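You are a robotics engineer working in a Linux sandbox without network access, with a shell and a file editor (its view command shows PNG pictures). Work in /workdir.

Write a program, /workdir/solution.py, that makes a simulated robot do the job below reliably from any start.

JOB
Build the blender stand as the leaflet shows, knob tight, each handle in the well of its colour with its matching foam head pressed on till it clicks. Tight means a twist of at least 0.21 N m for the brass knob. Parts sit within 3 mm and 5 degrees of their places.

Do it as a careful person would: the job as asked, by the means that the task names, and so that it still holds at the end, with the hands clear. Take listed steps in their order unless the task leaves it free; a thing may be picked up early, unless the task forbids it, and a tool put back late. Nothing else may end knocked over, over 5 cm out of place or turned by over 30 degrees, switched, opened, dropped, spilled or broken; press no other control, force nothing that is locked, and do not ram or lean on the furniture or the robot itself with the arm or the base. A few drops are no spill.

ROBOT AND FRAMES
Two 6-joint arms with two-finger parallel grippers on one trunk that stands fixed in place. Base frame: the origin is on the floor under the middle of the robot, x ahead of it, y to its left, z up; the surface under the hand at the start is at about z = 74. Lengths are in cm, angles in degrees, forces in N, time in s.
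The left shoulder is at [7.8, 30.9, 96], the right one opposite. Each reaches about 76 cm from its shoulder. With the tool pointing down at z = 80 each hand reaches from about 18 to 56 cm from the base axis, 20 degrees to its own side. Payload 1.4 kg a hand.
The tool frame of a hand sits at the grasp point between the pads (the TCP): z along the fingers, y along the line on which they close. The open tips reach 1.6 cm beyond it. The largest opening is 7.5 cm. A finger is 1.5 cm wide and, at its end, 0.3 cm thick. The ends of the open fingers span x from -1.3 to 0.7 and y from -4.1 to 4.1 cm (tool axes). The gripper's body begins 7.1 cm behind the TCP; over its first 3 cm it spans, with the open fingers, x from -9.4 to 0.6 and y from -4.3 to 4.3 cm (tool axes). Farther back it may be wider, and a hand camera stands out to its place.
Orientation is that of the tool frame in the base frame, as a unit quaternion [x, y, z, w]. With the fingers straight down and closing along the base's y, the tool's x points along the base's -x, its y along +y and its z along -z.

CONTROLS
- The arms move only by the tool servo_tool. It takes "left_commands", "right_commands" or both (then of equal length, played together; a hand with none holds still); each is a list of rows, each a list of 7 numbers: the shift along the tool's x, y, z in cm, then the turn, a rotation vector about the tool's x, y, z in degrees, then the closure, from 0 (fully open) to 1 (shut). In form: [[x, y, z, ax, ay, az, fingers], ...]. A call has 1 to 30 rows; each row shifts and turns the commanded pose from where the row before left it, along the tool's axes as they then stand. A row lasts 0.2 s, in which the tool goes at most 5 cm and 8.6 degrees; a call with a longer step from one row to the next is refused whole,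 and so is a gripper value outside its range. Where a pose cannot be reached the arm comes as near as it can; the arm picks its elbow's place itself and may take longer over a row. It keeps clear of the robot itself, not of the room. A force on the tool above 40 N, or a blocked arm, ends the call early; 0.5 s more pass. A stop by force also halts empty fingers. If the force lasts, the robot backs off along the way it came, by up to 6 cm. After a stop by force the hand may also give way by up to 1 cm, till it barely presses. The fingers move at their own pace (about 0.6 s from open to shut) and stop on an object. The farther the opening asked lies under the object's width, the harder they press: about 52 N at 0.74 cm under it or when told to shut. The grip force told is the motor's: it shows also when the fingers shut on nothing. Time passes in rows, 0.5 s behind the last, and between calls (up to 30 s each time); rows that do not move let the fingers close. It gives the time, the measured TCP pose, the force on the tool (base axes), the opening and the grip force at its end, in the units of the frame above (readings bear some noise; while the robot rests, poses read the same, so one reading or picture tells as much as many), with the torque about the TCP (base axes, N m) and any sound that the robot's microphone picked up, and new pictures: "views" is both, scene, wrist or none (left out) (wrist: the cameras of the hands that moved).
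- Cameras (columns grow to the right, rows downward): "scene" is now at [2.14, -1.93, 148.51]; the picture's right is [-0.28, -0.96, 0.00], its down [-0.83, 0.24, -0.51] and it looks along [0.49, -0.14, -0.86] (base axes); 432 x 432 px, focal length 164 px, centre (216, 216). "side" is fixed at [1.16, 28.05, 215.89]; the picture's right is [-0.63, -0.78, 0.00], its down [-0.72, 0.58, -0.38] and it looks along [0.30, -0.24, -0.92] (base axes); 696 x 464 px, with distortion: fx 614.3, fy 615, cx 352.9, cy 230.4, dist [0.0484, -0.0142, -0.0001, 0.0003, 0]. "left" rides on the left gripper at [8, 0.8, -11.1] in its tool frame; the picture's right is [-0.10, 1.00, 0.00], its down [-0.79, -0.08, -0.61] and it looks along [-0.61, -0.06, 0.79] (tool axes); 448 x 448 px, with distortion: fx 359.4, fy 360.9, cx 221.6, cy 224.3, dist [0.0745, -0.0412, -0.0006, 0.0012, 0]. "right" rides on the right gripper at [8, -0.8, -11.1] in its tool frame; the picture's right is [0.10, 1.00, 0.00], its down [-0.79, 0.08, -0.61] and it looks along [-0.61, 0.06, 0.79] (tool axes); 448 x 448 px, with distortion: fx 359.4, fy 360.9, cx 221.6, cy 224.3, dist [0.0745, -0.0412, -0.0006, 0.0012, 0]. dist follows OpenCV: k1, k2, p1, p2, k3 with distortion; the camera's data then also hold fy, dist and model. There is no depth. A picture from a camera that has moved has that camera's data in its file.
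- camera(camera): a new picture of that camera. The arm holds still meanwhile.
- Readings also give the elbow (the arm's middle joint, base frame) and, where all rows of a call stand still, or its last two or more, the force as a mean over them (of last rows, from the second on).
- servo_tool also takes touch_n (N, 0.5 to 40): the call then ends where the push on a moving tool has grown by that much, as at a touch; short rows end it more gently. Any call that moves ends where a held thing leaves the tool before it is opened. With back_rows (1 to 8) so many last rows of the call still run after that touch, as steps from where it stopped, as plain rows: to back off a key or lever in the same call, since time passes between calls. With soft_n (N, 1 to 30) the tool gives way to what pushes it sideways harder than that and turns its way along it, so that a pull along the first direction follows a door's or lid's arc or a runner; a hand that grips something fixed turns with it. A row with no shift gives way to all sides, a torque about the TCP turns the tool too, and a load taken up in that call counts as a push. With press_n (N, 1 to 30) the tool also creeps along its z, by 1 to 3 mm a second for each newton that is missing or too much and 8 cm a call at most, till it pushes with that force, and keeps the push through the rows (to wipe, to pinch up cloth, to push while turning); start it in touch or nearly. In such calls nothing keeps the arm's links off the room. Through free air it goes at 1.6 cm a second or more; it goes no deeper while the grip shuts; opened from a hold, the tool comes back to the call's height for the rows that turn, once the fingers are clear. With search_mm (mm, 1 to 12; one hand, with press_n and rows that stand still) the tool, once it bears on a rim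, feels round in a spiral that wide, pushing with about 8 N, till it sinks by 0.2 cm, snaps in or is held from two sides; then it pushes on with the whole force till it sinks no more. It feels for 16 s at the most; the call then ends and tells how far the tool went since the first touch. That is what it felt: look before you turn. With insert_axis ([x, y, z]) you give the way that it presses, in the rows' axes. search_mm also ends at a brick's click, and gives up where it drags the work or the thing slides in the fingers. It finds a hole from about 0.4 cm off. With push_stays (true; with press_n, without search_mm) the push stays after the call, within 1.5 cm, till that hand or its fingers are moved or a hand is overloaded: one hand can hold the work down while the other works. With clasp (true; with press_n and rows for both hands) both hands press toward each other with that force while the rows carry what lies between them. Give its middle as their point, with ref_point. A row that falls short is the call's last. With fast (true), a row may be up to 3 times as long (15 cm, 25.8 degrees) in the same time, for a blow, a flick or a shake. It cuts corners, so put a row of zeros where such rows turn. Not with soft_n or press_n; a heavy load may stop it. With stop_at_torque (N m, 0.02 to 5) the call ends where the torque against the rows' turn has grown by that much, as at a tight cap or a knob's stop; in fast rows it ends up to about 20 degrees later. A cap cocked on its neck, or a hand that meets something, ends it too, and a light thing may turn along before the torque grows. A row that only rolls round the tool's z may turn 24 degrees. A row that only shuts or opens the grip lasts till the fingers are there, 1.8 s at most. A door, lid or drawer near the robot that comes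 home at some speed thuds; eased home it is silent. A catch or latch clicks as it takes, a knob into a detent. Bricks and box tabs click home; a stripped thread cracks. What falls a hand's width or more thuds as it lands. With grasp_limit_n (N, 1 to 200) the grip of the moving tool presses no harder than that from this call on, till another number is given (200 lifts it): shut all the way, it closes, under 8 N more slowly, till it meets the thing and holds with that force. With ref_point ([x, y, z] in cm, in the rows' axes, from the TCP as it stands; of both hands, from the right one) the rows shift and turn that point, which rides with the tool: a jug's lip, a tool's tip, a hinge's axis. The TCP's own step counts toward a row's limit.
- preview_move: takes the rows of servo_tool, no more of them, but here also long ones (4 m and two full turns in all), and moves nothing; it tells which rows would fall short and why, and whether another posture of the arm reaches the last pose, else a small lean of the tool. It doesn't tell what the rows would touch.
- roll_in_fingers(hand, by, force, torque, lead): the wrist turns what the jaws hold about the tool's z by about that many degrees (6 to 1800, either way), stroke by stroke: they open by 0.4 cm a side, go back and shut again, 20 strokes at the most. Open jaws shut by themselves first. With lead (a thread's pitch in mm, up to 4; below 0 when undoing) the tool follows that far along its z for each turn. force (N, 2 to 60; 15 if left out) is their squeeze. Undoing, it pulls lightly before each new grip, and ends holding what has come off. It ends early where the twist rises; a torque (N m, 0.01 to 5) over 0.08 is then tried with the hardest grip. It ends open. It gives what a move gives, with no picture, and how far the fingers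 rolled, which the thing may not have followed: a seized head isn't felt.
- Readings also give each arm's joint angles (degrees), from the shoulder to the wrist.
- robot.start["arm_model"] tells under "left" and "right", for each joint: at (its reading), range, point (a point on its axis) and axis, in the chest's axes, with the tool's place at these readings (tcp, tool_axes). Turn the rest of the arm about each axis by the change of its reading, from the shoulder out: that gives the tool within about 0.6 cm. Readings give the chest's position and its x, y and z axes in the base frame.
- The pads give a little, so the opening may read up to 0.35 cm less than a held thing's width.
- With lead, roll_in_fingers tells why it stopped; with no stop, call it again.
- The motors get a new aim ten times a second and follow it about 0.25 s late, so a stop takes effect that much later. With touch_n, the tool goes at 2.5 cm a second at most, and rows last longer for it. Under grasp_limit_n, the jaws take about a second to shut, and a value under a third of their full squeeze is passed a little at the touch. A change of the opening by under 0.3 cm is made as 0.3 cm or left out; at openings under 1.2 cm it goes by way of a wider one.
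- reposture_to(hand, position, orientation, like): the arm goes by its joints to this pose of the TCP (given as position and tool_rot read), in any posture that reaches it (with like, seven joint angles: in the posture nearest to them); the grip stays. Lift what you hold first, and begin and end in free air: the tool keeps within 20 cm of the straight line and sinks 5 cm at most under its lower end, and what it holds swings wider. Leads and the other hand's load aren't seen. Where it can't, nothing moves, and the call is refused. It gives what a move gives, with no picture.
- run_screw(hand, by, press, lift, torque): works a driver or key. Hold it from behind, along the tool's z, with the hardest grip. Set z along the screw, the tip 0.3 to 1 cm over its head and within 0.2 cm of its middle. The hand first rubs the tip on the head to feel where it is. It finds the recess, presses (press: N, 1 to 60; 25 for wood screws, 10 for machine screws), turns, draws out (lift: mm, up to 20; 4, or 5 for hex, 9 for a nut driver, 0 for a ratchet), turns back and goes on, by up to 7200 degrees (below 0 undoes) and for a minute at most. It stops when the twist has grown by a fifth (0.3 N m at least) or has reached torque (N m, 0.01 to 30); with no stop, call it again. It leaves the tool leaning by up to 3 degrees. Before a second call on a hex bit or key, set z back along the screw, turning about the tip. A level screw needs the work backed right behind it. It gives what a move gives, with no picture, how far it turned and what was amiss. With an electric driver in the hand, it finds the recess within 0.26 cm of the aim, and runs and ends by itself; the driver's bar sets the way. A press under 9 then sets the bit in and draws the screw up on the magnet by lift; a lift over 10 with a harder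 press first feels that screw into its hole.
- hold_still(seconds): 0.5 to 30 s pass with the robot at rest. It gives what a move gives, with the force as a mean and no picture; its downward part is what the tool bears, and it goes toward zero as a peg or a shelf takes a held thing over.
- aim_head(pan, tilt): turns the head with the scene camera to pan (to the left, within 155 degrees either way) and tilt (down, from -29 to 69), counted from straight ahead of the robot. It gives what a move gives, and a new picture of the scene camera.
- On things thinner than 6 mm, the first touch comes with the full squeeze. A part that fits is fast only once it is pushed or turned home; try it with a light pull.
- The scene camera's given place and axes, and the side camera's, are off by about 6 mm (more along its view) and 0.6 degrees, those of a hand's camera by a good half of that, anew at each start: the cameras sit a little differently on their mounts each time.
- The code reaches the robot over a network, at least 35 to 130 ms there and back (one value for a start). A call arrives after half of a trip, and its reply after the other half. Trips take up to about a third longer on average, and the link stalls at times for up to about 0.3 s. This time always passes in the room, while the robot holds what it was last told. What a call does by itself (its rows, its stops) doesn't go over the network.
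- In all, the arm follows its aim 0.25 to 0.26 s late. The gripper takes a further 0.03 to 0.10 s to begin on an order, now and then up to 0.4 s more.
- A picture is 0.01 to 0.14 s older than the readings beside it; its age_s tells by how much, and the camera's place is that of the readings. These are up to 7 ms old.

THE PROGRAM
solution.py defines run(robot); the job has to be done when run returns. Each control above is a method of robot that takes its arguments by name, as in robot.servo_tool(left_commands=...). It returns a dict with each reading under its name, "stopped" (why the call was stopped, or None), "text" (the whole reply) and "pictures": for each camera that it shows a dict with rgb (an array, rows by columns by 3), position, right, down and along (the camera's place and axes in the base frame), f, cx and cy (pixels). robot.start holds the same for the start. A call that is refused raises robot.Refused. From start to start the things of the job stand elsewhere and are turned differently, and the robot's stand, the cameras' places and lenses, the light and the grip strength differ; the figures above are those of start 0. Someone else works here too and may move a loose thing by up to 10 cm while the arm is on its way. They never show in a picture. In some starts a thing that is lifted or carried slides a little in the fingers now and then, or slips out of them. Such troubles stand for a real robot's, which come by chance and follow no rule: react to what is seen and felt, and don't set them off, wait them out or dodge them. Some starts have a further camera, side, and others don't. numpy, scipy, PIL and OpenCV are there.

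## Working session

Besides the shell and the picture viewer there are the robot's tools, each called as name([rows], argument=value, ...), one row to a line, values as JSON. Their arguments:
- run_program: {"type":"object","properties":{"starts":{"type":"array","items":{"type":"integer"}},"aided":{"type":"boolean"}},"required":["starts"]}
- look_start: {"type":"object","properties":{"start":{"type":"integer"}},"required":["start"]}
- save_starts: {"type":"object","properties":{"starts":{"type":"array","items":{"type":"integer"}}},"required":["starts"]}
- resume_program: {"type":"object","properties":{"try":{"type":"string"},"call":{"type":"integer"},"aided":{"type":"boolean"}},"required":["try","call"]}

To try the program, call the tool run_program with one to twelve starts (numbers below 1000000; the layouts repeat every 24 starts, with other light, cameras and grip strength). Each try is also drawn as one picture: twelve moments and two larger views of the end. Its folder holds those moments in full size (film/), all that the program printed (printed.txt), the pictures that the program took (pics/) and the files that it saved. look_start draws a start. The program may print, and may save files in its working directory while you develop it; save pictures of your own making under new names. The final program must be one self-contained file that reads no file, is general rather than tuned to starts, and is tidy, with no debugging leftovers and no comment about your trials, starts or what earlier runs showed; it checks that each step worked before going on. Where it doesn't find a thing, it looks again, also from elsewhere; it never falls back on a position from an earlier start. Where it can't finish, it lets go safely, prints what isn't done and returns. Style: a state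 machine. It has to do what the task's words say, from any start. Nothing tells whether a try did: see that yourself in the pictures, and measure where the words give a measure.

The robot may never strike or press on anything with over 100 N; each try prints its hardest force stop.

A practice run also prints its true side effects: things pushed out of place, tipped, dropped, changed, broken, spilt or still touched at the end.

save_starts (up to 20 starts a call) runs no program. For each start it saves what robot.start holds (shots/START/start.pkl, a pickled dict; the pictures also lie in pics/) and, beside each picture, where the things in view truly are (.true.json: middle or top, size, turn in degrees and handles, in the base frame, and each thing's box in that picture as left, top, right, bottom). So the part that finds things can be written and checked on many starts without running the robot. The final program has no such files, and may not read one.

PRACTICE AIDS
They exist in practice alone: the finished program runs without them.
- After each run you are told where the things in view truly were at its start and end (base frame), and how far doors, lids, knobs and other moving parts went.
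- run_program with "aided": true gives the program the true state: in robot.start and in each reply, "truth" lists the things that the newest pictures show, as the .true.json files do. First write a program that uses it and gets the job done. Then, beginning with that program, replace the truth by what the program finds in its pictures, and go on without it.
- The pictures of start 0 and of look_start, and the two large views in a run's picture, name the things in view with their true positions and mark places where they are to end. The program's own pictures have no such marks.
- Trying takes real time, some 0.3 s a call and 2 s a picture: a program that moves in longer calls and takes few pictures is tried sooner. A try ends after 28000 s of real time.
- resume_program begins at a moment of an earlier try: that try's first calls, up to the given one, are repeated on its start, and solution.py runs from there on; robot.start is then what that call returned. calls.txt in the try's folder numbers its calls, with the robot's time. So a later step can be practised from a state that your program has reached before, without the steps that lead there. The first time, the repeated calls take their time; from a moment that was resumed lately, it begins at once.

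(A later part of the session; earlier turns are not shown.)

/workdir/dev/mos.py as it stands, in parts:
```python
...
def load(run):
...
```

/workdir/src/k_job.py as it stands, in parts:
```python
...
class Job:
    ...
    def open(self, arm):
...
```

View /workdir/v/show.png

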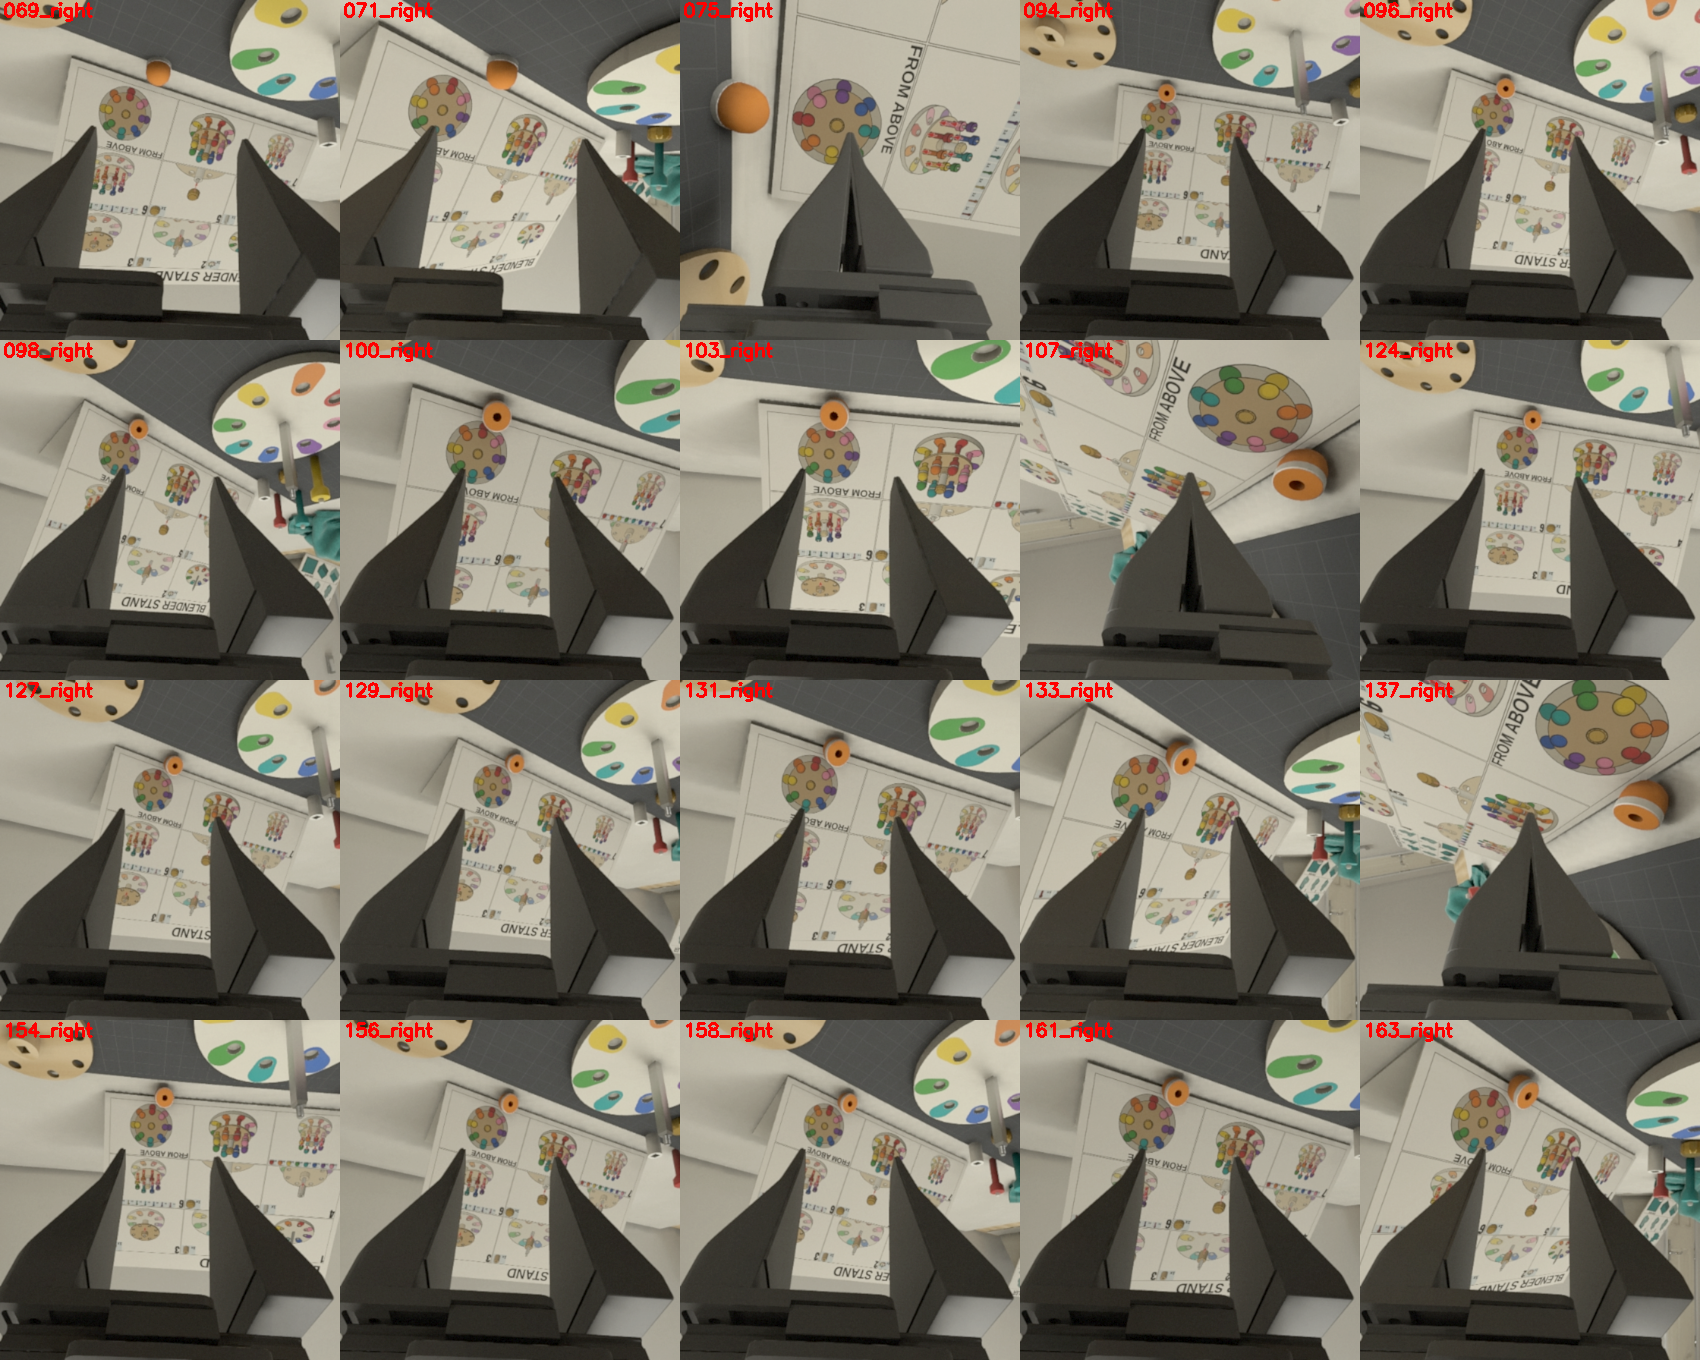

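```bash
cd /workdir; ls runs | grep -E "start(16|40|64|88|304|112)$"; for r in 020_start64 021_start64 023_start88; do echo == $r; grep -nE "orange head|rake|shut in|pick" runs/$r/log.txt | head -30 | cut -c1-220; done
```

```text
008_start16
019_start64
020_start64
021_start64
023_start88
030_start304
== 020_start64
16:  54 found orange head 0.94 [73.70 -3.04 75.94] 0.00
23:  54 shut in [orange head]
25:  54 -- locate orange head
26:  58 inspect orange head [73.59 -3.29 74.82] slope 0.00 yaw -0.00 share 0.92 109 like 0.94 [0.00 0.00 0.00] [1.86 1.85 1.84]
27:  58 -- plan orange head
28:  58 -- approach orange head
29:  58 pick right cost 8.95 angles [23.09 79.89 46.45 -6.07 -7.33 -79.26] tilt 60.00
31:  61 -- descend orange head
32:  65 -- _draw orange head
34:  66   rake -0.60 miss [-0.01 0.01 -0.02] F [-0.49 -0.04 2.59]
35:  67   rake -0.30 miss [0.03 -0.03 -0.02] F [-12.39 -4.83 4.67]
36:  68   rake 0.00 miss [0.05 0.02 0.05] F [-12.70 -5.16 4.65]
37:  69   rake 0.30 miss [0.03 0.08 0.20] F [-3.61 -1.37 3.69]
38:  70   rake 0.60 miss [0.08 0.14 0.27] F [-11.07 -4.19 5.42]
44:  83 -- choose orange head
45:  83 -- locate orange head
46:  87 inspect orange head [73.43 -3.30 74.82] slope 0.00 yaw 0.00 share 0.91 108 like 0.93 [0.00 0.00 0.00] [1.82 1.84 1.82]
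47:  87 -- plan orange head
48:  87 -- approach orange head
49:  87 pick right cost 8.61 angles [22.79 80.18 43.57 -3.46 -7.63 -64.43] tilt 60.00
51:  90 -- descend orange head
52:  94 -- _draw orange head
54:  95   rake -0.60 miss [0.10 0.05 0.12] F [-12.89 -4.85 3.57]
55:  96   rake -0.30 miss [0.14 0.05 0.18] F [-14.24 -5.23 3.98]
56:  97   rake 0.00 miss [0.09 0.04 0.14] F [-8.53 -2.87 3.61]
57:  98   rake 0.30 miss [0.05 0.02 0.04] F [-12.68 -4.68 4.81]
58:  99   rake 0.60 miss [0.17 -0.01 0.29] F [-12.88 -4.53 5.50]
64: 112 -- choose orange head
65: 112 -- locate orange head
66: 116 inspect orange head [71.32 -3.33 74.81] slope 0.00 yaw -0.00 share 0.87 108 like 0.94 [13.77 0.00 0.00] [1.11 1.81 1.81]
== 021_start64
16:  54 found orange head 0.94 [73.69 -3.00 75.98] 0.00
23:  54 shut in [orange head]
25:  54 -- locate orange head
26:  58 inspect orange head [73.50 -3.21 74.82] slope 0.00 yaw -0.00 share 0.88 105 like 0.94 [0.00 0.00 0.00] [1.82 1.80 1.81]
27:  58 -- plan orange head
28:  58 -- approach orange head
29:  58 pick right cost 10.80 angles [19.80 82.38 43.59 -5.72 7.05 94.10] tilt 60.00
31:  61 -- descend orange head
32:  65 -- draw_nearer orange head
33:  66   rake -0.30 miss [0.03 0.06 0.10] F [-8.33 -3.41 4.42]
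34:  67   rake 0 miss [0.03 -0.04 0.04] F [-5.42 -2.05 3.98]
35:  68   rake 0.20 miss [0.06 0.06 0.03] F [-8.09 -3.07 4.06]
36:  69   rake 0.40 miss [0.01 0.04 -0.03] F [-7.03 -2.73 4.14]
37:  70   rake 0.60 miss [0.01 0.07 0.05] F [-11.00 -4.32 5.15]
38:  71   raked [-4.26 -1.70 -0.28] F [9.20 4.30 -4.40]
39:  73 -- choose orange head
40:  73 -- locate orange head
41:  77 inspect orange head [71.99 -3.57 74.80] slope 0.00 yaw 0.00 share 0.92 110 like 0.92 [7.11 0.00 0.00] [0.38 1.84 1.84]
42:  77 -- plan orange head
43:  77 -- approach orange head
44:  77 pick right cost 8.80 angles [19.81 78.19 47.86 -0.80 6.53 94.60] tilt 55.00
46:  80 -- descend orange head
47:  84 -- draw_nearer orange head
48:  85   rake -0.30 miss [0.05 0.01 0.03] F [-10.60 -3.82 4.55]
49:  86   rake 0 miss [0.05 0.06 0.19] F [-2.84 -1.25 3.60]
50:  87   rake 0.20 miss [0.02 0.00 0.07] F [-7.66 -3.26 4.16]
51:  88   rake 0.40 miss [0.09 0.04 0.14] F [-3.32 -1.58 2.75]
52:  89   rake 0.60 miss [0.04 0.06 0.09] F [-5.80 -2.39 3.51]
53:  90   raked [-4.18 -1.74 -0.23] F [9.00 3.20 -4.60]
54:  92 -- choose orange head
== 023_start88
18:  54 found orange head 0.93 [73.73 -3.09 75.84] 0.00
25:  54 shut in [orange head]
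27:  54 -- locate orange head
28:  58 inspect orange head [73.43 -3.09 74.89] slope 0.00 yaw 0.00 share 0.91 106 like 0.94 [0.00 0.00 0.00] [1.85 1.85 1.85]
29:  58 -- plan orange head
30:  58 -- approach orange head
31:  58 pick right cost 10.77 angles [19.90 82.21 43.78 -5.74 7.05 94.10] tilt 60.00
33:  61 -- descend orange head
34:  65 -- draw_nearer orange head
35:  66   rake -0.30 miss [0.16 0.03 0.25] F [-11.87 -4.64 4.60]
36:  67   rake 0.00 miss [0.05 -0.03 -0.04] F [-9.00 -3.07 4.29]
37:  68   rake 0.30 miss [0.07 0.01 -0.03] F [-10.43 -4.20 4.85]
38:  69   rake 0.60 miss [0.04 -0.01 -0.03] F [-11.92 -4.56 5.24]
39:  70   rake 0.90 miss [0.11 0.01 0.25] F [-8.66 -3.39 5.24]
40:  71   rake 1.20 miss [0.27 0.06 0.52] F [-11.75 -4.89 5.81]
41:  72   raked [-3.78 -1.59 0.84] F [9.50 4.50 -4.40]
42:  74 -- choose orange head
43:  74 -- locate orange head
44:  78 inspect orange head [70.23 -4.45 74.87] slope 0.00 yaw 0.00 share 0.85 106 like 0.93 [0.00 0.00 0.00] [1.78 1.78 1.78]
45:  78 -- plan orange head
46:  78 -- approach orange head
47:  78 pick right cost 12.16 angles [22.00 80.28 35.31 14.43 1.53 1.29] tilt 50.00
49:  81 -- descend orange head
50:  86 -- grasp orange head
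52:  89 -- heft orange head
54:  90 -- carry orange head
56:  91 -- set_down orange head
67: 103 -- choose orange head
72: 108 pick left cost 0.63 angles [-12.11 15.88 148.49 -22.99 -11.18 -13.63] tilt 39.96
128: 165 pick right cost 3.26 angles [1.24 67.25 61.06 8.76 -38.16 -33.58] tilt 54.85
```

```bash
cd /workdir; ls shots | tr '\n' ' '; python3 - <<'E'
import json,glob
for s in (16,208,232,256):
    for f in glob.glob(f'/workdir/shots/{s}/pics/*scene.true.json')+glob.glob(f'/workdir/shots/{s}/*scene.true.json'):
        d=json.load(open(f)); 
        t=d if isinstance(d,list) else d.get('things',d)
        print(s,[(x.get('name'),x.get('middle') or x.get('top')) for x in t if 'head' in x.get('name','')])
E
```

```text
0 1 10 11 12 13 14 15 16 17 18 19 2 20 200 201 202 203 204 205 206 207 208 209 21 210 211 212 213 214 215 216 217 218 219 22 220 221 222 223 224 225 226 227 228 229 23 230 231 232 233 234 235 236 237 238 239 240 241 242 243 244 245 246 247 248 249 250 251 252 253 254 255 256 257 258 259 260 261 262 263 264 265 266 267 268 269 270 271 272 273 274 275 276 277 278 279 3 4 5 6 7 8 9 16 [('red foam head', None), ('orange foam head', None), ('yellow foam head', None), ('green foam head', None)]
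208 [('red foam head', None), ('orange foam head', None), ('yellow foam head', None), ('green foam head', None)]
232 [('red foam head', None), ('orange foam head', None), ('yellow foam head', None), ('green foam head', None)]
256 [('red foam head', None), ('orange foam head', None), ('yellow foam head', None), ('green foam head', None)]
```

```bash
cd /workdir; cat src/d_hand.py src/e_parts.py; cat dev/rs.py
```

```text
# ---------------------------------------------------------------------------------------------- the hand

OPEN = 7.5
PAD, FINGERTIP = 1.1 * Z, 1.6 * Z  # parts are held by the first of these points
PAD_TO_RAIL = 6.7
FINGER_SECTIONS = ((1.6, -0.55, 0.3), (-1.05, -2.9, 1.0), (-3.2, -4.9, 1.9), (-4.7, -9.8, 3.0), (-6.0, -9.8, 3.0))
FINGERS = {side: Shape([Piece([(x, side * y, z) for z, heel, thick in sections for x in (heel, 0.65) for y in (0, thick)])
                        for sections in (FINGER_SECTIONS[:3], FINGER_SECTIONS[2:])]) for side in (1, -1)}
RAIL = Shape([block((-9.4, -4.5, -8.0), (0.65, 4.5, -5.6))])
BACK_OF_HAND = Shape([block((-7.4, -3, -20), (-1.4, 3, -8)), block((-1.4, -1, -12.3), (7.5, 1, -11.1)),
                      block((7, -2, -13.3), (10.1, 2, -10.3))])
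FINGER_BALLS = np.array([(x, y, z, r) for z, y, r, xs in (
    (1.4, 0.2, 0.25, (-0.4, 0.45)), (0.3, 0.35, 0.38, (-1.4, -0.5, 0.3)), (-1.0, 0.55, 0.55, (-2.4, -1.2, 0.1)),
    (-2.6, 0.95, 0.9, (-3.7, -2.0, -0.3)), (-4.8, 1.5, 1.35, (-8.6, -6.6, -4.6, -2.6, -0.6))) for x in xs])
HAND_BALLS = np.array([(x, y, -7.0, 1.3) for x in (-8.4, -5.8, -3.2, -0.6) for y in (-3.3, -1.1, 1.1, 3.3)]
                      + [(-4.4, 0, z, 3.1) for z in (-11, -14.5, -18)] + [(x, 0, -11.7, 1.2) for x in (0, 2, 4, 6)]
                      + [(8.55, y, -11.8, 2.2) for y in (-0.85, 0.85)])


def hand_shapes(tool, gap, whole=True):
    """The shapes of a hand with their poses; its own camera sees only the front part."""
    fingers = [(shape, tool @ pose(side * gap / 2 * Y)) for side, shape in FINGERS.items()]
    return fingers + [(RAIL, tool)] + [(BACK_OF_HAND, tool)] * whole


def hand_balls(gap):
    """Balls (x, y, z, radius) that fill the hand, in its tool frame."""
    finger = FINGER_BALLS + [0, gap / 2, 0, 0]
    return np.vstack([finger, finger * [1, -1, 1, 1], HAND_BALLS])


# ---------------------------------------------------------------------------------------------- the parts

STEPS = ("spacer", "disc", "sleeve", "knob", "handle", "head")
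WELL_RING, WELL_DEPTH, POST_TOP, STUD_TOP, COLLAR_TOP, PIN_TOP = 6.2, 0.45, 9.85, 10.95, 7.8, 8.45


def well(colour):
    return about(Z, 45 * COLOURS.index(colour)) @ X * WELL_RING


def petal(colour):
    """The edge of a well's coloured field, where it is clear of the plate's rim."""
    edge = math.degrees(math.asin(0.3 / 1.74))
    inner, outer = np.linspace(90 + edge, 270 - edge, 8), np.array([-90 - edge, -78, -56, 56, 78, 90 + edge])
    outward = about(Z, np.r_[inner, outer, 90 + edge, -90 - edge]) @ X
    points = (np.r_[[WELL_RING] * 8, [7.94] * 6, 7.07, 7.07][:, None] * X
              + np.r_[[1.2] * 8, [1.5] * 6, 1.35, 1.35][:, None] * outward)
    spin = about(Z, heading(well(colour)))
    return Curve(points @ spin.T, outward @ spin.T, Z, colour, 0.9)


def bore(height, facing):
    """The mouth of a square bore."""
    outward = np.repeat(ring(-1.0, 0.0, 4), 6, 0)
    along = np.tile(np.linspace(-0.38, 0.38, 6), 4)[:, None] * np.cross(Z, outward)
    return Curve(height * Z - 0.52 * outward + along, outward, facing * Z, "bright", 0.9)


def handle_shape(colour):
    return Shape([lathed([(0.55, 0), (0.68, 0.15), (0.68, 5.5)], colour),
                  lathed([(0.68, 5.5), (1.26, 6.3), (1.26, 7.68), (1.16, COLLAR_TOP)], colour),
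                  lathed([(0.36, COLLAR_TOP), (0.36, PIN_TOP - 0.33), (0.27, PIN_TOP - 0.12), (0.08, PIN_TOP)], "trim", 12)],
                 sheen=0.35)


def head_shape(colour):
    dome = [(1.4, 0.5), (1.4, 0.95), (1.31, 1.35), (1.1, 1.73), (0.78, 2.04), (0.38, 2.24), (0.01, 2.3)]
    band = Curve(ring(1.43, 0.55, 48), ring(0.6, -0.8, 48), ring(0.8, 0.6, 48), colour, 0.9)
    return Shape([lathed(dome, colour, 24), lathed([(1.44, 0), (1.44, 0.55)], "trim")],
                 [band, circle(1.38, 0, colour, 32, facing=-1), circle(0.42, 0, "bright", 16, hole=True, facing=-1)])


PLATE = Shape([lathed([(9.5, -1.8), (9.5, 0)])],
              [petal(c) for c in COLOURS] + [circle(0.75, 0, c, 10, well(c), hole=True) for c in COLOURS]
              + [circle(9.5, 0, "bright", 80)])
FIELDS = {c: Shape([Piece(np.vstack([petal(c).points, petal(c).points - 0.1 * Z, unit(well(c)) * 9.5]))]) for c in COLOURS}
POST = Shape([Piece([(x * half, y * half, z) for half, z in ((0.5, 0), (0.5, POST_TOP - 0.35), (0.35, POST_TOP))
                     for x in (-1, 1) for y in (-1, 1)], "white"),
              lathed([(0.25, POST_TOP), (0.25, STUD_TOP)], "white", 12)])
SPACER = Shape([lathed([(1.4, 0), (1.4, 3.4)], "wood")], [bore(3.4, 1), bore(0, -1)])
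SLEEVE = Shape([lathed([(1.1, 0), (1.1, 4.0)], "white")], [bore(4.0, 1), bore(0, -1)])
KNOB = Shape([lathed([(1.48, 0.4), (1.48, 1.55), (1.2, 2.0)], "shining brass"), lathed([(1.0, 0), (1.0, 0.4)])],
             [circle(1.2, 2.0, "shining brass", 48, contrast=0)], sheen=0.5)
DISC = Shape([lathed([(7.5, 0), (7.5, 0.6)], "wood", 72), lathed([(1.6, 0.6), (1.6, 2.4)], "wood")],
             [bore(2.4, 1)] + [circle(0.75, 0.6, "bright", 14, well(c), hole=True) for c in COLOURS])


def petals_seen(view, plate):
    """The camera's pose mended so that the coloured fields near the plate's rough pose fall on the plate."""
    spots, pixels = [], []
    for colour in COLOURS:
        spot = apply(plate, unit(well(colour)) * 7.65)
        guess = view.project(spot)
        size = np.linalg.norm(view.project(spot + view.pose[:3, 0]) - guess)
        _, _, stats, middles = cv2.connectedComponentsWithStats((view.mask(colour) > 127).astype(np.uint8))
        misses = np.linalg.norm(middles[1:] - guess, axis=1) + 1e3 * (stats[1:, 4] < size ** 2)
        if len(misses) and misses.min() < 2 * size:
            spots.append(unit(well(colour)) * 7.65)
            pixels.append(middles[1 + misses.argmin()])
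    if len(spots) < 4:
        return plate

    def misses(step):
        return np.r_[(view.project(apply(nudged(plate, step), spots)) - pixels).ravel() / 2, step / [2, 2, 2, 4, 4, 6]]

    return nudged(plate, least_squares(misses, np.zeros(6), loss="cauchy").x)


class Part:
    """A loose part, round about its z axis.

    Its profile runs from the middle of its foot to that of its top: radius, height, and whether the stretch up to
    there is of its material. It is taken at the height grip, and may be set down by lean from upright. Its seat is
    given in the plate's frame; from entry above that it may touch its mates, the things it goes onto.
    """

    def __init__(self, name, material, shape, profile, grip, lean, seat, entry, mates, square=False):
        self.name, self.material, self.shape, self.profile = name, material, shape, np.array(profile, float)
        self.grip, self.lean, self.seat, self.entry, self.mates, self.square = grip, lean, seat, entry, mates, square
        self.kind = name.split()[-1]
        self.step = STEPS.index(self.kind)
        self.radius, self.height = self.profile[:, :2].max(0)
        self.width = 2 * self.radius_at(grip)
        self.pose, self.last_seen, self.keyed = None, None, not square
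        self.seated = self.fast = False  # seen in its seat; screwed or snapped on, so that it must not be lifted
        stations = []
        for low, high in zip(self.profile, self.profile[1:]):
            side = (high - low)[:2]
            count = math.ceil(np.linalg.norm(side) / max(1.3, self.radius / 2))
            for share in (np.arange(count) + 0.5) / count:
                r, z = low[:2] + side * share
                stations.append((r, z, *unit([side[1], -side[0]]), r * np.linalg.norm(side) / count, high[2]))
        self.stations = np.array(stations)

    @property
    def middle(self):
        return apply(self.pose, self.height / 2 * Z)

    @property
    def outline(self):
        """Its shape without what depends on its spin."""
        return Shape(self.shape.pieces) if self.square else self.shape

    @property
    def known_shape(self):
        return self.shape if self.keyed else self.outline

    @property
    def reversible(self):
        return self.name in ("spacer", "sleeve")

    def lose(self):
        """It is no longer where it was."""
        if self.pose is not None:
            self.pose, self.last_seen = None, self.middle

    def fills(self, gap):
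        """Whether fingers that are shut to a gap may be holding it."""
        return self.width - (1.5 if self.kind == "head" else 0.8) < gap < self.width + 0.4

    def radius_at(self, height):
        return np.interp(height, self.profile[1:-1, 1], self.profile[1:-1, 0])

    def depth(self, axes):
        """How far its lowest point lies under the middle of its foot when its axis points that way."""
        rise = np.asarray(axes)[..., 2:]
        return (self.profile[:, 0] * np.sqrt(np.maximum(1 - rise ** 2, 0)) - self.profile[:, 1] * rise).max(-1)

    def stances(self):
        """Its pose, and the same end for end if that makes no odds."""
        return [self.pose] + [self.pose @ pose(self.height * Z, about(X, 180))] * self.reversible

    def drop(self, dip):
        """How far above its seat the post's tip stops a hand whose fingers dip so much (their z in the base frame)."""
        above = STUD_TOP + 0.5 - self.seat[2] - self.grip - (PAD_TO_RAIL / np.maximum(-dip, 0.1))
        return np.maximum(above, 0) * self.square

    def balls(self, place):
        """Balls (x, y, z, radius) that cover it."""
        if self.name == "disc":
            balls = np.insert(np.vstack([ring(6.5, 0.3, 24), ring(4, 0.3, 12), [[0, 0, 1]]]), 3, 1.2, axis=1)
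        else:
            heights = np.linspace(0.7, self.height - 0.7, math.ceil(self.height))
            balls = np.c_[heights[:, None] * Z, self.radius_at(heights)]
        return np.c_[apply(place, balls[:, :3]), balls[:, 3]]


def tube(radius, height):
    return [(0, 0, 0), (0.58, 0, 0), (radius, 0, 1), (radius, height, 1), (0.58, height, 1), (0, height, 0)]


def all_parts():
    """The loose parts, in the leaflet's order."""
    disc = [(0, 0, 1), (7.5, 0, 1), (7.5, 0.6, 1), (1.6, 0.601, 1), (1.6, 2.4, 1), (0, 2.4, 1)]
    knob = [(0, 0, 1), (1.48, 0, 1), (1.48, 1.95, 1), (0, 1.95, 1)]
    handle = [(0, 0, 1), (0.68, 0, 1), (0.68, 5.5, 1), (1.25, 6.3, 1), (1.25, 7.8, 1), (0.4, 7.8, 1), (0, PIN_TOP, 0)]
    head = [(0, 0, 0), (0.45, 0, 0), (1.44, 0, 1), (1.42, 0.55, 0), (1.38, 1.1, 1), (1.1, 1.73, 1), (0.55, 2.18, 1), (0, 2.3, 1)]
    parts = [Part("spacer", "wood", SPACER, tube(1.4, 3.4), 2.3, 15, 0 * Z, STUD_TOP, ("post",), True),
             Part("disc", "wood", DISC, disc, 1.85, 0, 3.4 * Z, STUD_TOP - 3.4, ("post",), True),
             Part("sleeve", "white", SLEEVE, tube(1.1, 4.0), 2.6, 10, 5.8 * Z, STUD_TOP - 5.8, ("post",), True),
             Part("knob", "brass", KNOB, knob, 1.1, 25, 9.8 * Z, STUD_TOP - 9.8, ("post", "sleeve"))]
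    parts += [Part(f"{c} handle", c, handle_shape(c), handle, 6.9, 0, well(c) - WELL_DEPTH * Z, 4 + WELL_DEPTH, ())
              for c in COLOURS]
    parts += [Part(f"{c} head", c, head_shape(c), head, 0.9, 25, well(c) + (COLLAR_TOP - WELL_DEPTH) * Z,
                   PIN_TOP - COLLAR_TOP, (f"{c} handle",)) for c in COLOURS]
    return {part.name: part for part in parts}
"""rs.py RUN: rebuilds the survey of a run without a log from its pictures"""
from sv import *
import json,lib
class R: pass
def pic(run,n,hand):
    f='/workdir/runs/%s/pics/%03d_%s'%(run,n,hand); d=json.load(open(f+'.json')); d['rgb']=cv2.imread(f+'.png')[...,::-1].copy(); return d
def shot_of(rig,run,n,hand,gap=7.5):
    arm=rig.arms[HANDS.index(hand)]; p=pic(run,n,hand); return Shot(arm,arm.kinematics.solve(View(p).pose@inverse(arm.told_mount))[0],gap,p)
def listing(run): return sorted((int(os.path.basename(f).split('_')[0]),os.path.basename(f)[:-4].split('_')[1]) for f in glob.glob('/workdir/runs/%s/pics/*.png'%run))
def survey(run,stock=True):
    r=R(); r.start=Replay('/workdir/runs/029_start110').start; rig=Rig(r); L=listing(run)
    n=[n for n,c in L if c=='scene'][1]; p=pic(run,n,'scene'); rough,score=spot_plate(View(p,white_balance([p])),(25,-35),(75,35),'faint ')
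    shots=[shot_of(rig,run,n,c) for n,c in [(n,c) for n,c in L if n>0 and c in HANDS][:24]]
    for arm in rig.arms: arm.gain=white_balance([s.picture for s in shots if s.arm is arm])
    sightings=[(s,*seen) for s in shots for seen in [sight_plate(s,rough)] if seen]
    b=Bench(rough); b.frame=b.plate=calibrate(rig.arms,sightings,rough); print('plate',b.plate[:3,3],heading(b.plate[:3,0]),[a.offsets for a in rig.arms])
    V=[view_of(s) for s in shots]
    if stock: take_stock(b,V)
    return rig,b,V
if __name__=='__main__':
    rig,b,V=survey(sys.argv[1]); print(b.mat,b.leaflet[:3,3],slope_of(b.leaflet)); P=Planner(rig,b); print('shut in',[p.name for p in b.parts.values() if P.shut_in(p)])
```

```bash
cd /workdir; cat src/h_arm.py; grep -n "class Kinematics" -A75 src/a_geom.py
```

```text
# ---------------------------------------------------------------------------------------------- the arms

PLAY = np.array([0.04, 0.25, 0.1, 0.5, 0.42, 0.5])  # how far friction keeps each joint behind its aim
BACKLASH = np.array([0.11, 0, 0, 0, 0, 0])  # how far a link trails its motor; the arm's weight takes it up but in the yaw
TAKE_UP = np.array([10, 2, 2, 2, 2, 2])  # how briskly the aim takes up both when a joint turns back
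STIFFNESS = np.array([400, 400, 400, 20, 20, 20])  # N m per radian
LIGHT_GRIP, FULL_GRIP = 15, 200
LINK = 5.0  # the radius of the forearm and the wrist
Load = namedtuple("Load", "part pose")  # a part in a hand, with its pose in the tool's frame


class Trouble(Exception):
    """A step did not work."""


class Stopped(Trouble):
    """The robot ended a move early."""


class Arm:
    """One arm: what it is told, what it reads, and what the calibration adds to its readings."""

    def __init__(self, hand, start):
        self.hand, self.kinematics = hand, Kinematics(hand, start["arm_model"][hand])
        self.offsets, self.sag, self.gain = np.zeros(6), np.zeros(6), np.ones(3)
        self.closure, self.load = 0.0, None
        self.claims = []  # joint angles that it is about to take, and that the other arm has to keep clear of
        self.read, self.lag = np.zeros(6), np.zeros(6)
        self.note(start)
        self.forget_aim()
        self.told_mount = inverse(self.kinematics.forward(self.read)) @ View(start["pictures"][hand]).pose
        self.mount = self.told_mount

    def note(self, reply):
        def reading(name):
            return np.array(reply[f"{self.hand}_{name}"], float)

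        read = self.kinematics.sharpened(self.kinematics.from_reading(reading("joint angles")), reading("position"),
                                         Rotation.from_quat(reading("tool_rot")).as_matrix())
        self.read, self.lag = read, np.clip(self.lag + read - self.read, -BACKLASH, BACKLASH)
        self.posture, self.gap = reading("joint angles"), float(reading("finger_gap"))
        self.force = reading("mean force" if f"{self.hand}_mean force" in reply else "wrist_force")
        self.torque = reading("ft_torque")

    def forget_aim(self):
        """At the start and after a stop the robot aims at about where it is."""
        self.aim, self.wanted, self.lead, self.adrift = self.read, self.read - self.lag, self.lag, True

    def aims_for(self, angles):
        """What to aim at for the joints to come to some angles, one set after the other."""
        aims = []
        for wanted in angles - self.offsets + self.sag:
            self.lead = np.clip(self.lead + TAKE_UP * (wanted - self.wanted), -PLAY - BACKLASH, PLAY + BACKLASH)
            self.wanted = wanted
            aims.append(wanted + self.lead)
        return aims

    @property
    def angles(self):
        return self.read - self.lag + self.offsets

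    @property
    def tool(self):
        return self.kinematics.forward(self.angles)

    def outward(self, point):
        """The level direction from the shoulder to a point."""
        return unit((point - self.kinematics.root) * [1, 1, 0])

    def shapes(self, whole=True):
        return hand_shapes(self.tool, self.gap, whole)

    def body(self, angles):
        """The middles and radii of balls that cover the hand, its load, and the arm up to its elbow."""
        tools, joints, _ = self.kinematics.chain(angles)
        elbow, bend, wrist = np.moveaxis(joints[..., 2:5, :], -2, 0)
        links = np.stack([elbow + (bend - elbow) * share for share in np.linspace(0, 1, 6)] + [wrist], -2)
        balls = self.balls()
        return np.concatenate([apply(tools, balls[:, :3]), links], -2), np.r_[balls[:, 3], [LINK] * 7]

    def own_room(self, angles, balls):
        """The room that balls in the tool's frame and the wrist have from the robot's front bar and the shoulder."""
        tools, joints, _ = self.kinematics.chain(angles)
        x, y, z = np.moveaxis(np.concatenate([apply(tools, balls[:, :3]), joints[..., 3:5, :]], -2), -1, 0)
        post = np.hypot(x - self.kinematics.root[0], y - self.kinematics.root[1])
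        room = np.minimum(from_edge(x - BAR_FRONT, z - BAR_TOP), from_edge(post - 7, z - 100)) - np.r_[balls[:, 3], 2.2, 2.2]
        return np.minimum(room.min(-1), (angles[..., 1] + 45) / 3)

    def balls(self):
        """Balls that cover the hand and its load, in the tool's frame."""
        balls = hand_balls(self.gap)
        return balls if self.load is None else np.vstack([balls, self.load.part.balls(self.load.pose)])

    def angles_for(self, goal, tip=PAD):
        return self.kinematics.nearest(goal[None], tip)[0][0]

    def line(self, start, goal):
        """Joint angles along a straight line of the tool, and their least margin."""
        step = step_to(start, goal)
        count = math.ceil(max(np.linalg.norm(step[:3]) / 1.5, np.linalg.norm(step[3:]) / 4, 1))
        shares = np.arange(count + 1)[:, None] / count
        angles, margins = self.kinematics.nearest(start @ pose(shares * step[:3], turn(shares * step[3:])), PAD)
        return angles, margins.min()

    def spread(self, knots, shift, angle):
        """Joint angles along a way through knots, so that the tool goes in even steps of at most that size."""
        shares = np.linspace(0, len(knots) - 1, 8 * len(knots) + 24)
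        dense = np.transpose([np.interp(shares, np.arange(len(knots)), joint) for joint in np.transpose(knots)])
        tools = self.kinematics.forward(dense)
        steps = inverse(tools[:-1]) @ tools[1:]
        way = np.cumsum(np.r_[0, np.maximum(np.linalg.norm(steps[:, :3, 3], axis=1) / shift,
                                            np.linalg.norm(turn_of(steps[:, :3, :3]), axis=1) / angle) + 1e-9])
        stops = np.linspace(0, way[-1], math.ceil(way[-1]) + 1)
        return np.transpose([np.interp(stops, way, joint) for joint in dense.T])

    def push(self, force, angles):
        """How far the aim has to lie beyond some joint angles for the pads to push straight down with a force."""
        levers = np.degrees(self.kinematics.slopes(angles, PAD)[1][2]) / 100
        return np.degrees(-force * levers / STIFFNESS)

    def learn(self, goal, tip, share):
        """Allows for a share of what the tool misses of a pose. The big joints make up for a wrist that sticks."""
        change = self.angles_for(goal, tip) - self.angles
        change[3:] -= np.clip(change[3:], -0.15, 0.15)
        tool, slopes = self.kinematics.slopes(self.angles + change, tip)
        change[:3] += np.linalg.solve(slopes[:3, :3], apply(goal, tip) - apply(tool, tip))
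        self.sag = np.clip(self.sag + share * np.clip(change, -2, 2), -6, 6)


def rows_between(a, b):
    """Steps from one pose to another that are short enough for a row each."""
    step = step_to(a, b)
    count = math.ceil(max(np.linalg.norm(step[:3]) / 4.5, np.linalg.norm(step[3:]) / 8, 1))
    poses = [nudged(a, step * k / count) for k in range(count + 1)]
    return [step_to(start, end) for start, end in zip(poses, poses[1:])]


class Rig:
    """The robot's two arms and their cameras."""

    def __init__(self, robot):
        self.robot, self.arms = robot, [Arm(hand, robot.start) for hand in HANDS]
        self.head = None  # the foam head that is being worked on, to which a snap or a pop belongs

    def other(self, arm):
        return self.arms[1 - self.arms.index(arm)]

    def call(self, **arguments):
        try:
            reply = self.robot.servo_tool(**arguments)
        except self.robot.Refused as refusal:
            raise Trouble(f"a move was refused ({refusal})") from refusal
        for arm in self.arms:
            arm.note(reply)
        snap, pop = reply["text"].rfind("snap"), reply["text"].rfind("pop")
        if self.head is not None and snap != pop:
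            self.head.fast = snap > pop
        return reply

    def fix_aim(self, arm):
        """Rows are steps from the robot's aim, so it has to be known exactly: sets it to where the arm is."""
        tool = arm.kinematics.forward(arm.read)
        try:
            reply = self.robot.reposture_to(hand=arm.hand, position=tool[:3, 3].tolist(), like=arm.posture.tolist(),
                                            orientation=Rotation.from_matrix(tool[:3, :3]).as_quat().tolist())
        except self.robot.Refused:
            log("  aim not fixed")  # dev
            return
        arm.aim, arm.adrift = arm.read, bool(reply["stopped"])
        arm.note(reply)

    def play(self, arm, aims, rest=2, **options):
        """Takes an arm's aim through some joint angles, a row for each, and rests there for some rows."""
        if arm.adrift:
            self.fix_aim(arm)
        poses = arm.kinematics.forward([arm.aim, *aims] + [aims[-1]] * rest)
        rows = [[*map(float, step), arm.closure] for a, b in zip(poses, poses[1:]) for step in rows_between(a, b)]
        for first in range(0, len(rows), 30):
            reply = self.call(**{f"{arm.hand}_commands": rows[first:first + 30]}, **options)
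            if reply["stopped"]:
                arm.forget_aim()
                raise Stopped(f"the {arm.hand} arm was stopped ({reply['stopped']})")
            if "out of reach" in reply["text"]:
                arm.forget_aim()
                raise Trouble(f"the {arm.hand} arm fell short")
        arm.aim = aims[-1]

    def follow(self, arm, knots, pace=3.0, rest=2):
        """Moves through free air along knots of joint angles, at so many cm a row."""
        self.play(arm, arm.aims_for(arm.spread([arm.angles, *knots], pace, min(2.3 * pace, 6.5))[1:]), rest)
        if rest > 1:
            arm.learn(arm.kinematics.forward(knots[-1]), PAD, 0.6)

    def straight(self, arm, goal, pace=1.5, rest=2):
        angles, margin = arm.line(arm.tool, goal)
        if margin < -2:
            raise Trouble(f"the {arm.hand} arm can't follow a straight line")
        self.follow(arm, angles[1:], pace, rest)

    def steer(self, arm, goal, tip=PAD, learn=0.3):
        """One short step to a pose. A share of what the tip misses of it is allowed for in the next."""
        aim, = arm.aims_for(arm.angles_for(goal, tip)[None])
        self.play(arm, arm.spread([arm.aim, aim], 0.6, 3)[1:])
        arm.learn(goal, tip, learn)

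    def settle(self, arm, goal):
        """Steers in free air till the pads are at a pose."""
        for _ in range(5):
            if np.linalg.norm(apply(arm.tool, PAD) - apply(goal, PAD)) < 0.25:
                return
            self.steer(arm, goal, learn=0.5)
        raise Trouble(f"the {arm.hand} hand doesn't get where it should")

    def grip(self, arm, opening, force=FULL_GRIP, rows=3):
        arm.closure = float(np.clip(1 - opening / OPEN, 0, 1))
        self.play(arm, [arm.aim], rows, grasp_limit_n=force)

    def pictures(self, *arms):
        rows = {f"{arm.hand}_commands": [[0, 0, 0, 0, 0, 0, arm.closure]] for arm in arms}
        pictures = self.call(views="wrist", **rows)["pictures"]
        return [pictures[arm.hand] for arm in arms]

    def look(self, *arms):
        """What some hands' cameras see now, with what the hands themselves hide."""
        views = []
        for arm, picture in zip(arms, self.pictures(*arms)):
            views.append(View(picture, arm.gain))
            views[-1].pose = arm.tool @ arm.mount
        for arm, view in zip(arms, views):
            view.hands = arm.shapes(False) + self.other(arm).shapes()
            view.cover(view.hands)
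        return views


# ---------------------------------------------------------------------------------------------- calibration

Shot = namedtuple("Shot", "arm read gap picture")


def sight_plate(shot, rough):
    """The camera's pose as seen from the plate in one picture and the weights of its six errors, or None."""
    view = View(shot.picture, shot.arm.gain)
    plate, score = spot_plate(view, rough[:2, 3] - 7, rough[:2, 3] + 7)
    if score < 3.5:
        return None
    plate = petals_seen(view, plate)
    hand = hand_shapes(shot.arm.kinematics.forward(shot.read), shot.gap, False)
    found = fit([(view, [(POST, plate)] + hand)], PLATE, plate, plate, [2, 2, 2, 5, 5, 5])
    if found.share < 0.6 or found.count < 120:
        return None
    seen, lever = inverse(found.pose) @ view.pose, np.eye(6)
    lever[:3, 3:] = np.radians(np.cross(np.eye(3), seen[:3, 3]))
    spread = found.spread + lever @ np.diag(np.repeat([0.05, 0.12], 3) ** 2) @ lever.T
    return seen, np.linalg.inv(np.linalg.cholesky(spread))


def calibrate(arms, sightings, rough):
    """Sets the joints' offsets and the cameras' mounts so that all sightings agree on the plate's pose; gives that."""
    start = np.r_[rough[:3, 3], heading(rough[:3, 0]), np.zeros(24)]
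    sigma = np.r_[5, 5, 0.05, 10, np.tile([2] * 6 + [0.25] * 3 + [0.3] * 3, 2)]

    def misses(x):
        back, errors, out = inverse(pose(x[:3], about(Z, x[3]))), x[4:].reshape(2, 2, 6), [(x - start) / sigma]
        for shot, seen, weights in sightings:
            offsets, slip = errors[arms.index(shot.arm)]
            camera = shot.arm.kinematics.forward(shot.read + offsets) @ nudged(shot.arm.told_mount, slip)
            out.append(weights @ step_to(pose(), back @ camera @ inverse(seen)))
        return np.concatenate(out)

    x = least_squares(misses, least_squares(misses, start).x, loss="soft_l1", f_scale=2.5).x
    plate = pose(x[:3], about(Z, x[3]))
    for arm, (offsets, slip) in zip(arms, x[4:].reshape(2, 2, 6)):
        arm.kinematics.limits += offsets - arm.offsets
        arm.offsets, arm.mount = offsets, nudged(arm.told_mount, slip)
        views = [view_of(shot) for shot, _, _ in sightings if shot.arm is arm]
        whites = [view.colours(pixels)[sample(view.free, pixels) > 0.99]
                  for view in views for pixels in [view.project(apply(plate, ring(3.5, 0, 24)))]]
        arm.gain = arm.gain * 200 / np.median(np.vstack(whites), 0)
    return plate


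def view_of(shot):
    view, tool = View(shot.picture, shot.arm.gain), shot.arm.kinematics.forward(shot.read + shot.arm.offsets)
    view.pose, view.hands = tool @ shot.arm.mount, hand_shapes(tool, shot.gap, False)
    view.cover(view.hands)
    return view
127:class Kinematics:
128-    """One arm. Its six angles are counted alike for both arms: yaw, three pitches, side bend and roll."""
129-
130-    def __init__(self, hand, model):
131-        self.root = np.array([6.0, 30.0 * SIDE[hand], 96.0])
132-        self.sign = np.array([-SIDE[hand], 1, 1, 1, -SIDE[hand], -SIDE[hand]])
133-        self.limits = np.sort([self.from_reading(end) for end in np.transpose(model["range"])], axis=0) + [[1.5], [-1.5]]
134-
135-    def from_reading(self, angles):
136-        return (np.array(angles, float)[[0, 1, 3, 4, 5, 6]] - [0, 0, 0, 0, 90, 0]) * self.sign
137-
138-    def chain(self, q):
139-        """The tool's pose, and a point and the axis of each joint."""
140-        q = np.asarray(q, float)
141-        r1 = about(Z, q[..., 0])
142-        r2 = r1 @ about(Y, q[..., 1])
143-        r3 = r2 @ about(Y, q[..., 2] - 90)
144-        r4 = r3 @ about(Y, q[..., 3] - 90)
145-        r5 = r4 @ about(X, -q[..., 4])
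146-        r6 = r5 @ about(Z, -q[..., 5]) @ DOWN
147-        shoulder = self.root + r1 @ (SHOULDER_OFFSET * X)
148-        elbow = shoulder + r2 @ (UPPER_ARM * Z)
149-        bend = elbow + r3 @ (FOREARM[0] * X + FOREARM[1] * Z)
150-        wrist = bend - r4 @ (WRIST_DROP * Z)
151-        points = np.stack([self.root + 0 * shoulder, shoulder, elbow, bend, wrist, wrist], -2)
152-        axes = np.stack([r1 @ Z, r1 @ Y, r1 @ Y, r1 @ Y, -r4 @ X, -r5 @ Z], -2)
153-        return pose(wrist - r6 @ WRIST_IN_TOOL, r6), points, axes
154-
155-    def forward(self, q):
156-        return self.chain(q)[0]
157-
158-    def slopes(self, q, tip=(0, 0, 0)):
159-        """The tool's pose, and how a point of it shifts and how it turns for a degree of each joint."""
160-        tool, points, axes = self.chain(q)
161-        return tool, np.c_[np.radians(np.cross(axes, apply(tool, tip) - points)), axes].T
162-
163-    def sharpened(self, q, position, rotation):
164-        """Joint angles from their rounded readings and the rounded pose of the tool."""
165-        tool, slopes = self.slopes(q)
166-        weights = np.repeat([10.0, 0.8], 3)
167-        misses = np.r_[position - tool[:3, 3], turn_of(rotation @ tool[:3, :3].T)] * weights
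168-        return q + np.linalg.lstsq(np.r_[slopes * weights[:, None], np.eye(6)], np.r_[misses, np.zeros(6)], None)[0]
169-
170-    def solve(self, tool):
171-        """Joint angles for tool poses, and their margin: degrees from the joints' ends, or the like from full reach."""
172-        wrist = tool[..., :3, 3] + tool[..., :3, :3] @ WRIST_IN_TOOL - self.root
173-        yaw = np.degrees(np.arctan2(wrist[..., 1], wrist[..., 0]))
174-        m = about(Z, -yaw) @ tool[..., :3, :3] @ DOWN
175-        pitch = np.arctan2(m[..., 0, 2], m[..., 2, 2])
176-        side = np.degrees(np.arcsin(np.clip(m[..., 1, 2], -1, 1)))
177-        roll = -np.degrees(np.arctan2(m[..., 1, 0], m[..., 1, 1]))
178-        out = np.hypot(wrist[..., 0], wrist[..., 1]) + WRIST_DROP * np.sin(pitch) - SHOULDER_OFFSET
179-        up = wrist[..., 2] + WRIST_DROP * np.cos(pitch)
180-        forearm = np.linalg.norm(FOREARM)
181-        cosine = (out ** 2 + up ** 2 - UPPER_ARM ** 2 - forearm ** 2) / (2 * UPPER_ARM * forearm)
182-        fold = np.arccos(np.clip(cosine, -1, 1))
183-        lift = np.degrees(np.arctan2(out, up) - np.arctan2(forearm * np.sin(fold), UPPER_ARM + forearm * np.cos(fold)))
184-        elbow = np.degrees(fold + math.atan2(FOREARM[1], FOREARM[0]))
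185-        q = np.stack([yaw, lift, elbow, np.degrees(pitch) + 180 - lift - elbow, side, roll], -1)
186-        reserve = UPPER_ARM + forearm - np.hypot(out, up)
187-        return q, np.minimum(np.minimum(q - self.limits[0], self.limits[1] - q).min(-1), 4 * (reserve - 0.45))
188-
189-    def nearest(self, tools, tip):
190-        """The same, with the tool leaning outward about a tip by as little as brings it within reach."""
191-        tips = apply(tools, [tip])[:, 0]
192-        rotations = about(unit(np.cross(tips - self.root, Z)), np.arange(0, 15, 0.5)[:, None]) @ tools[:, :3, :3]
193-        angles, margins = self.solve(pose(tips - rotations @ tip, rotations))
194-        best = np.minimum(margins, -0.5).argmax(0), np.arange(len(tools))
195-        return angles[best], margins[best]
```

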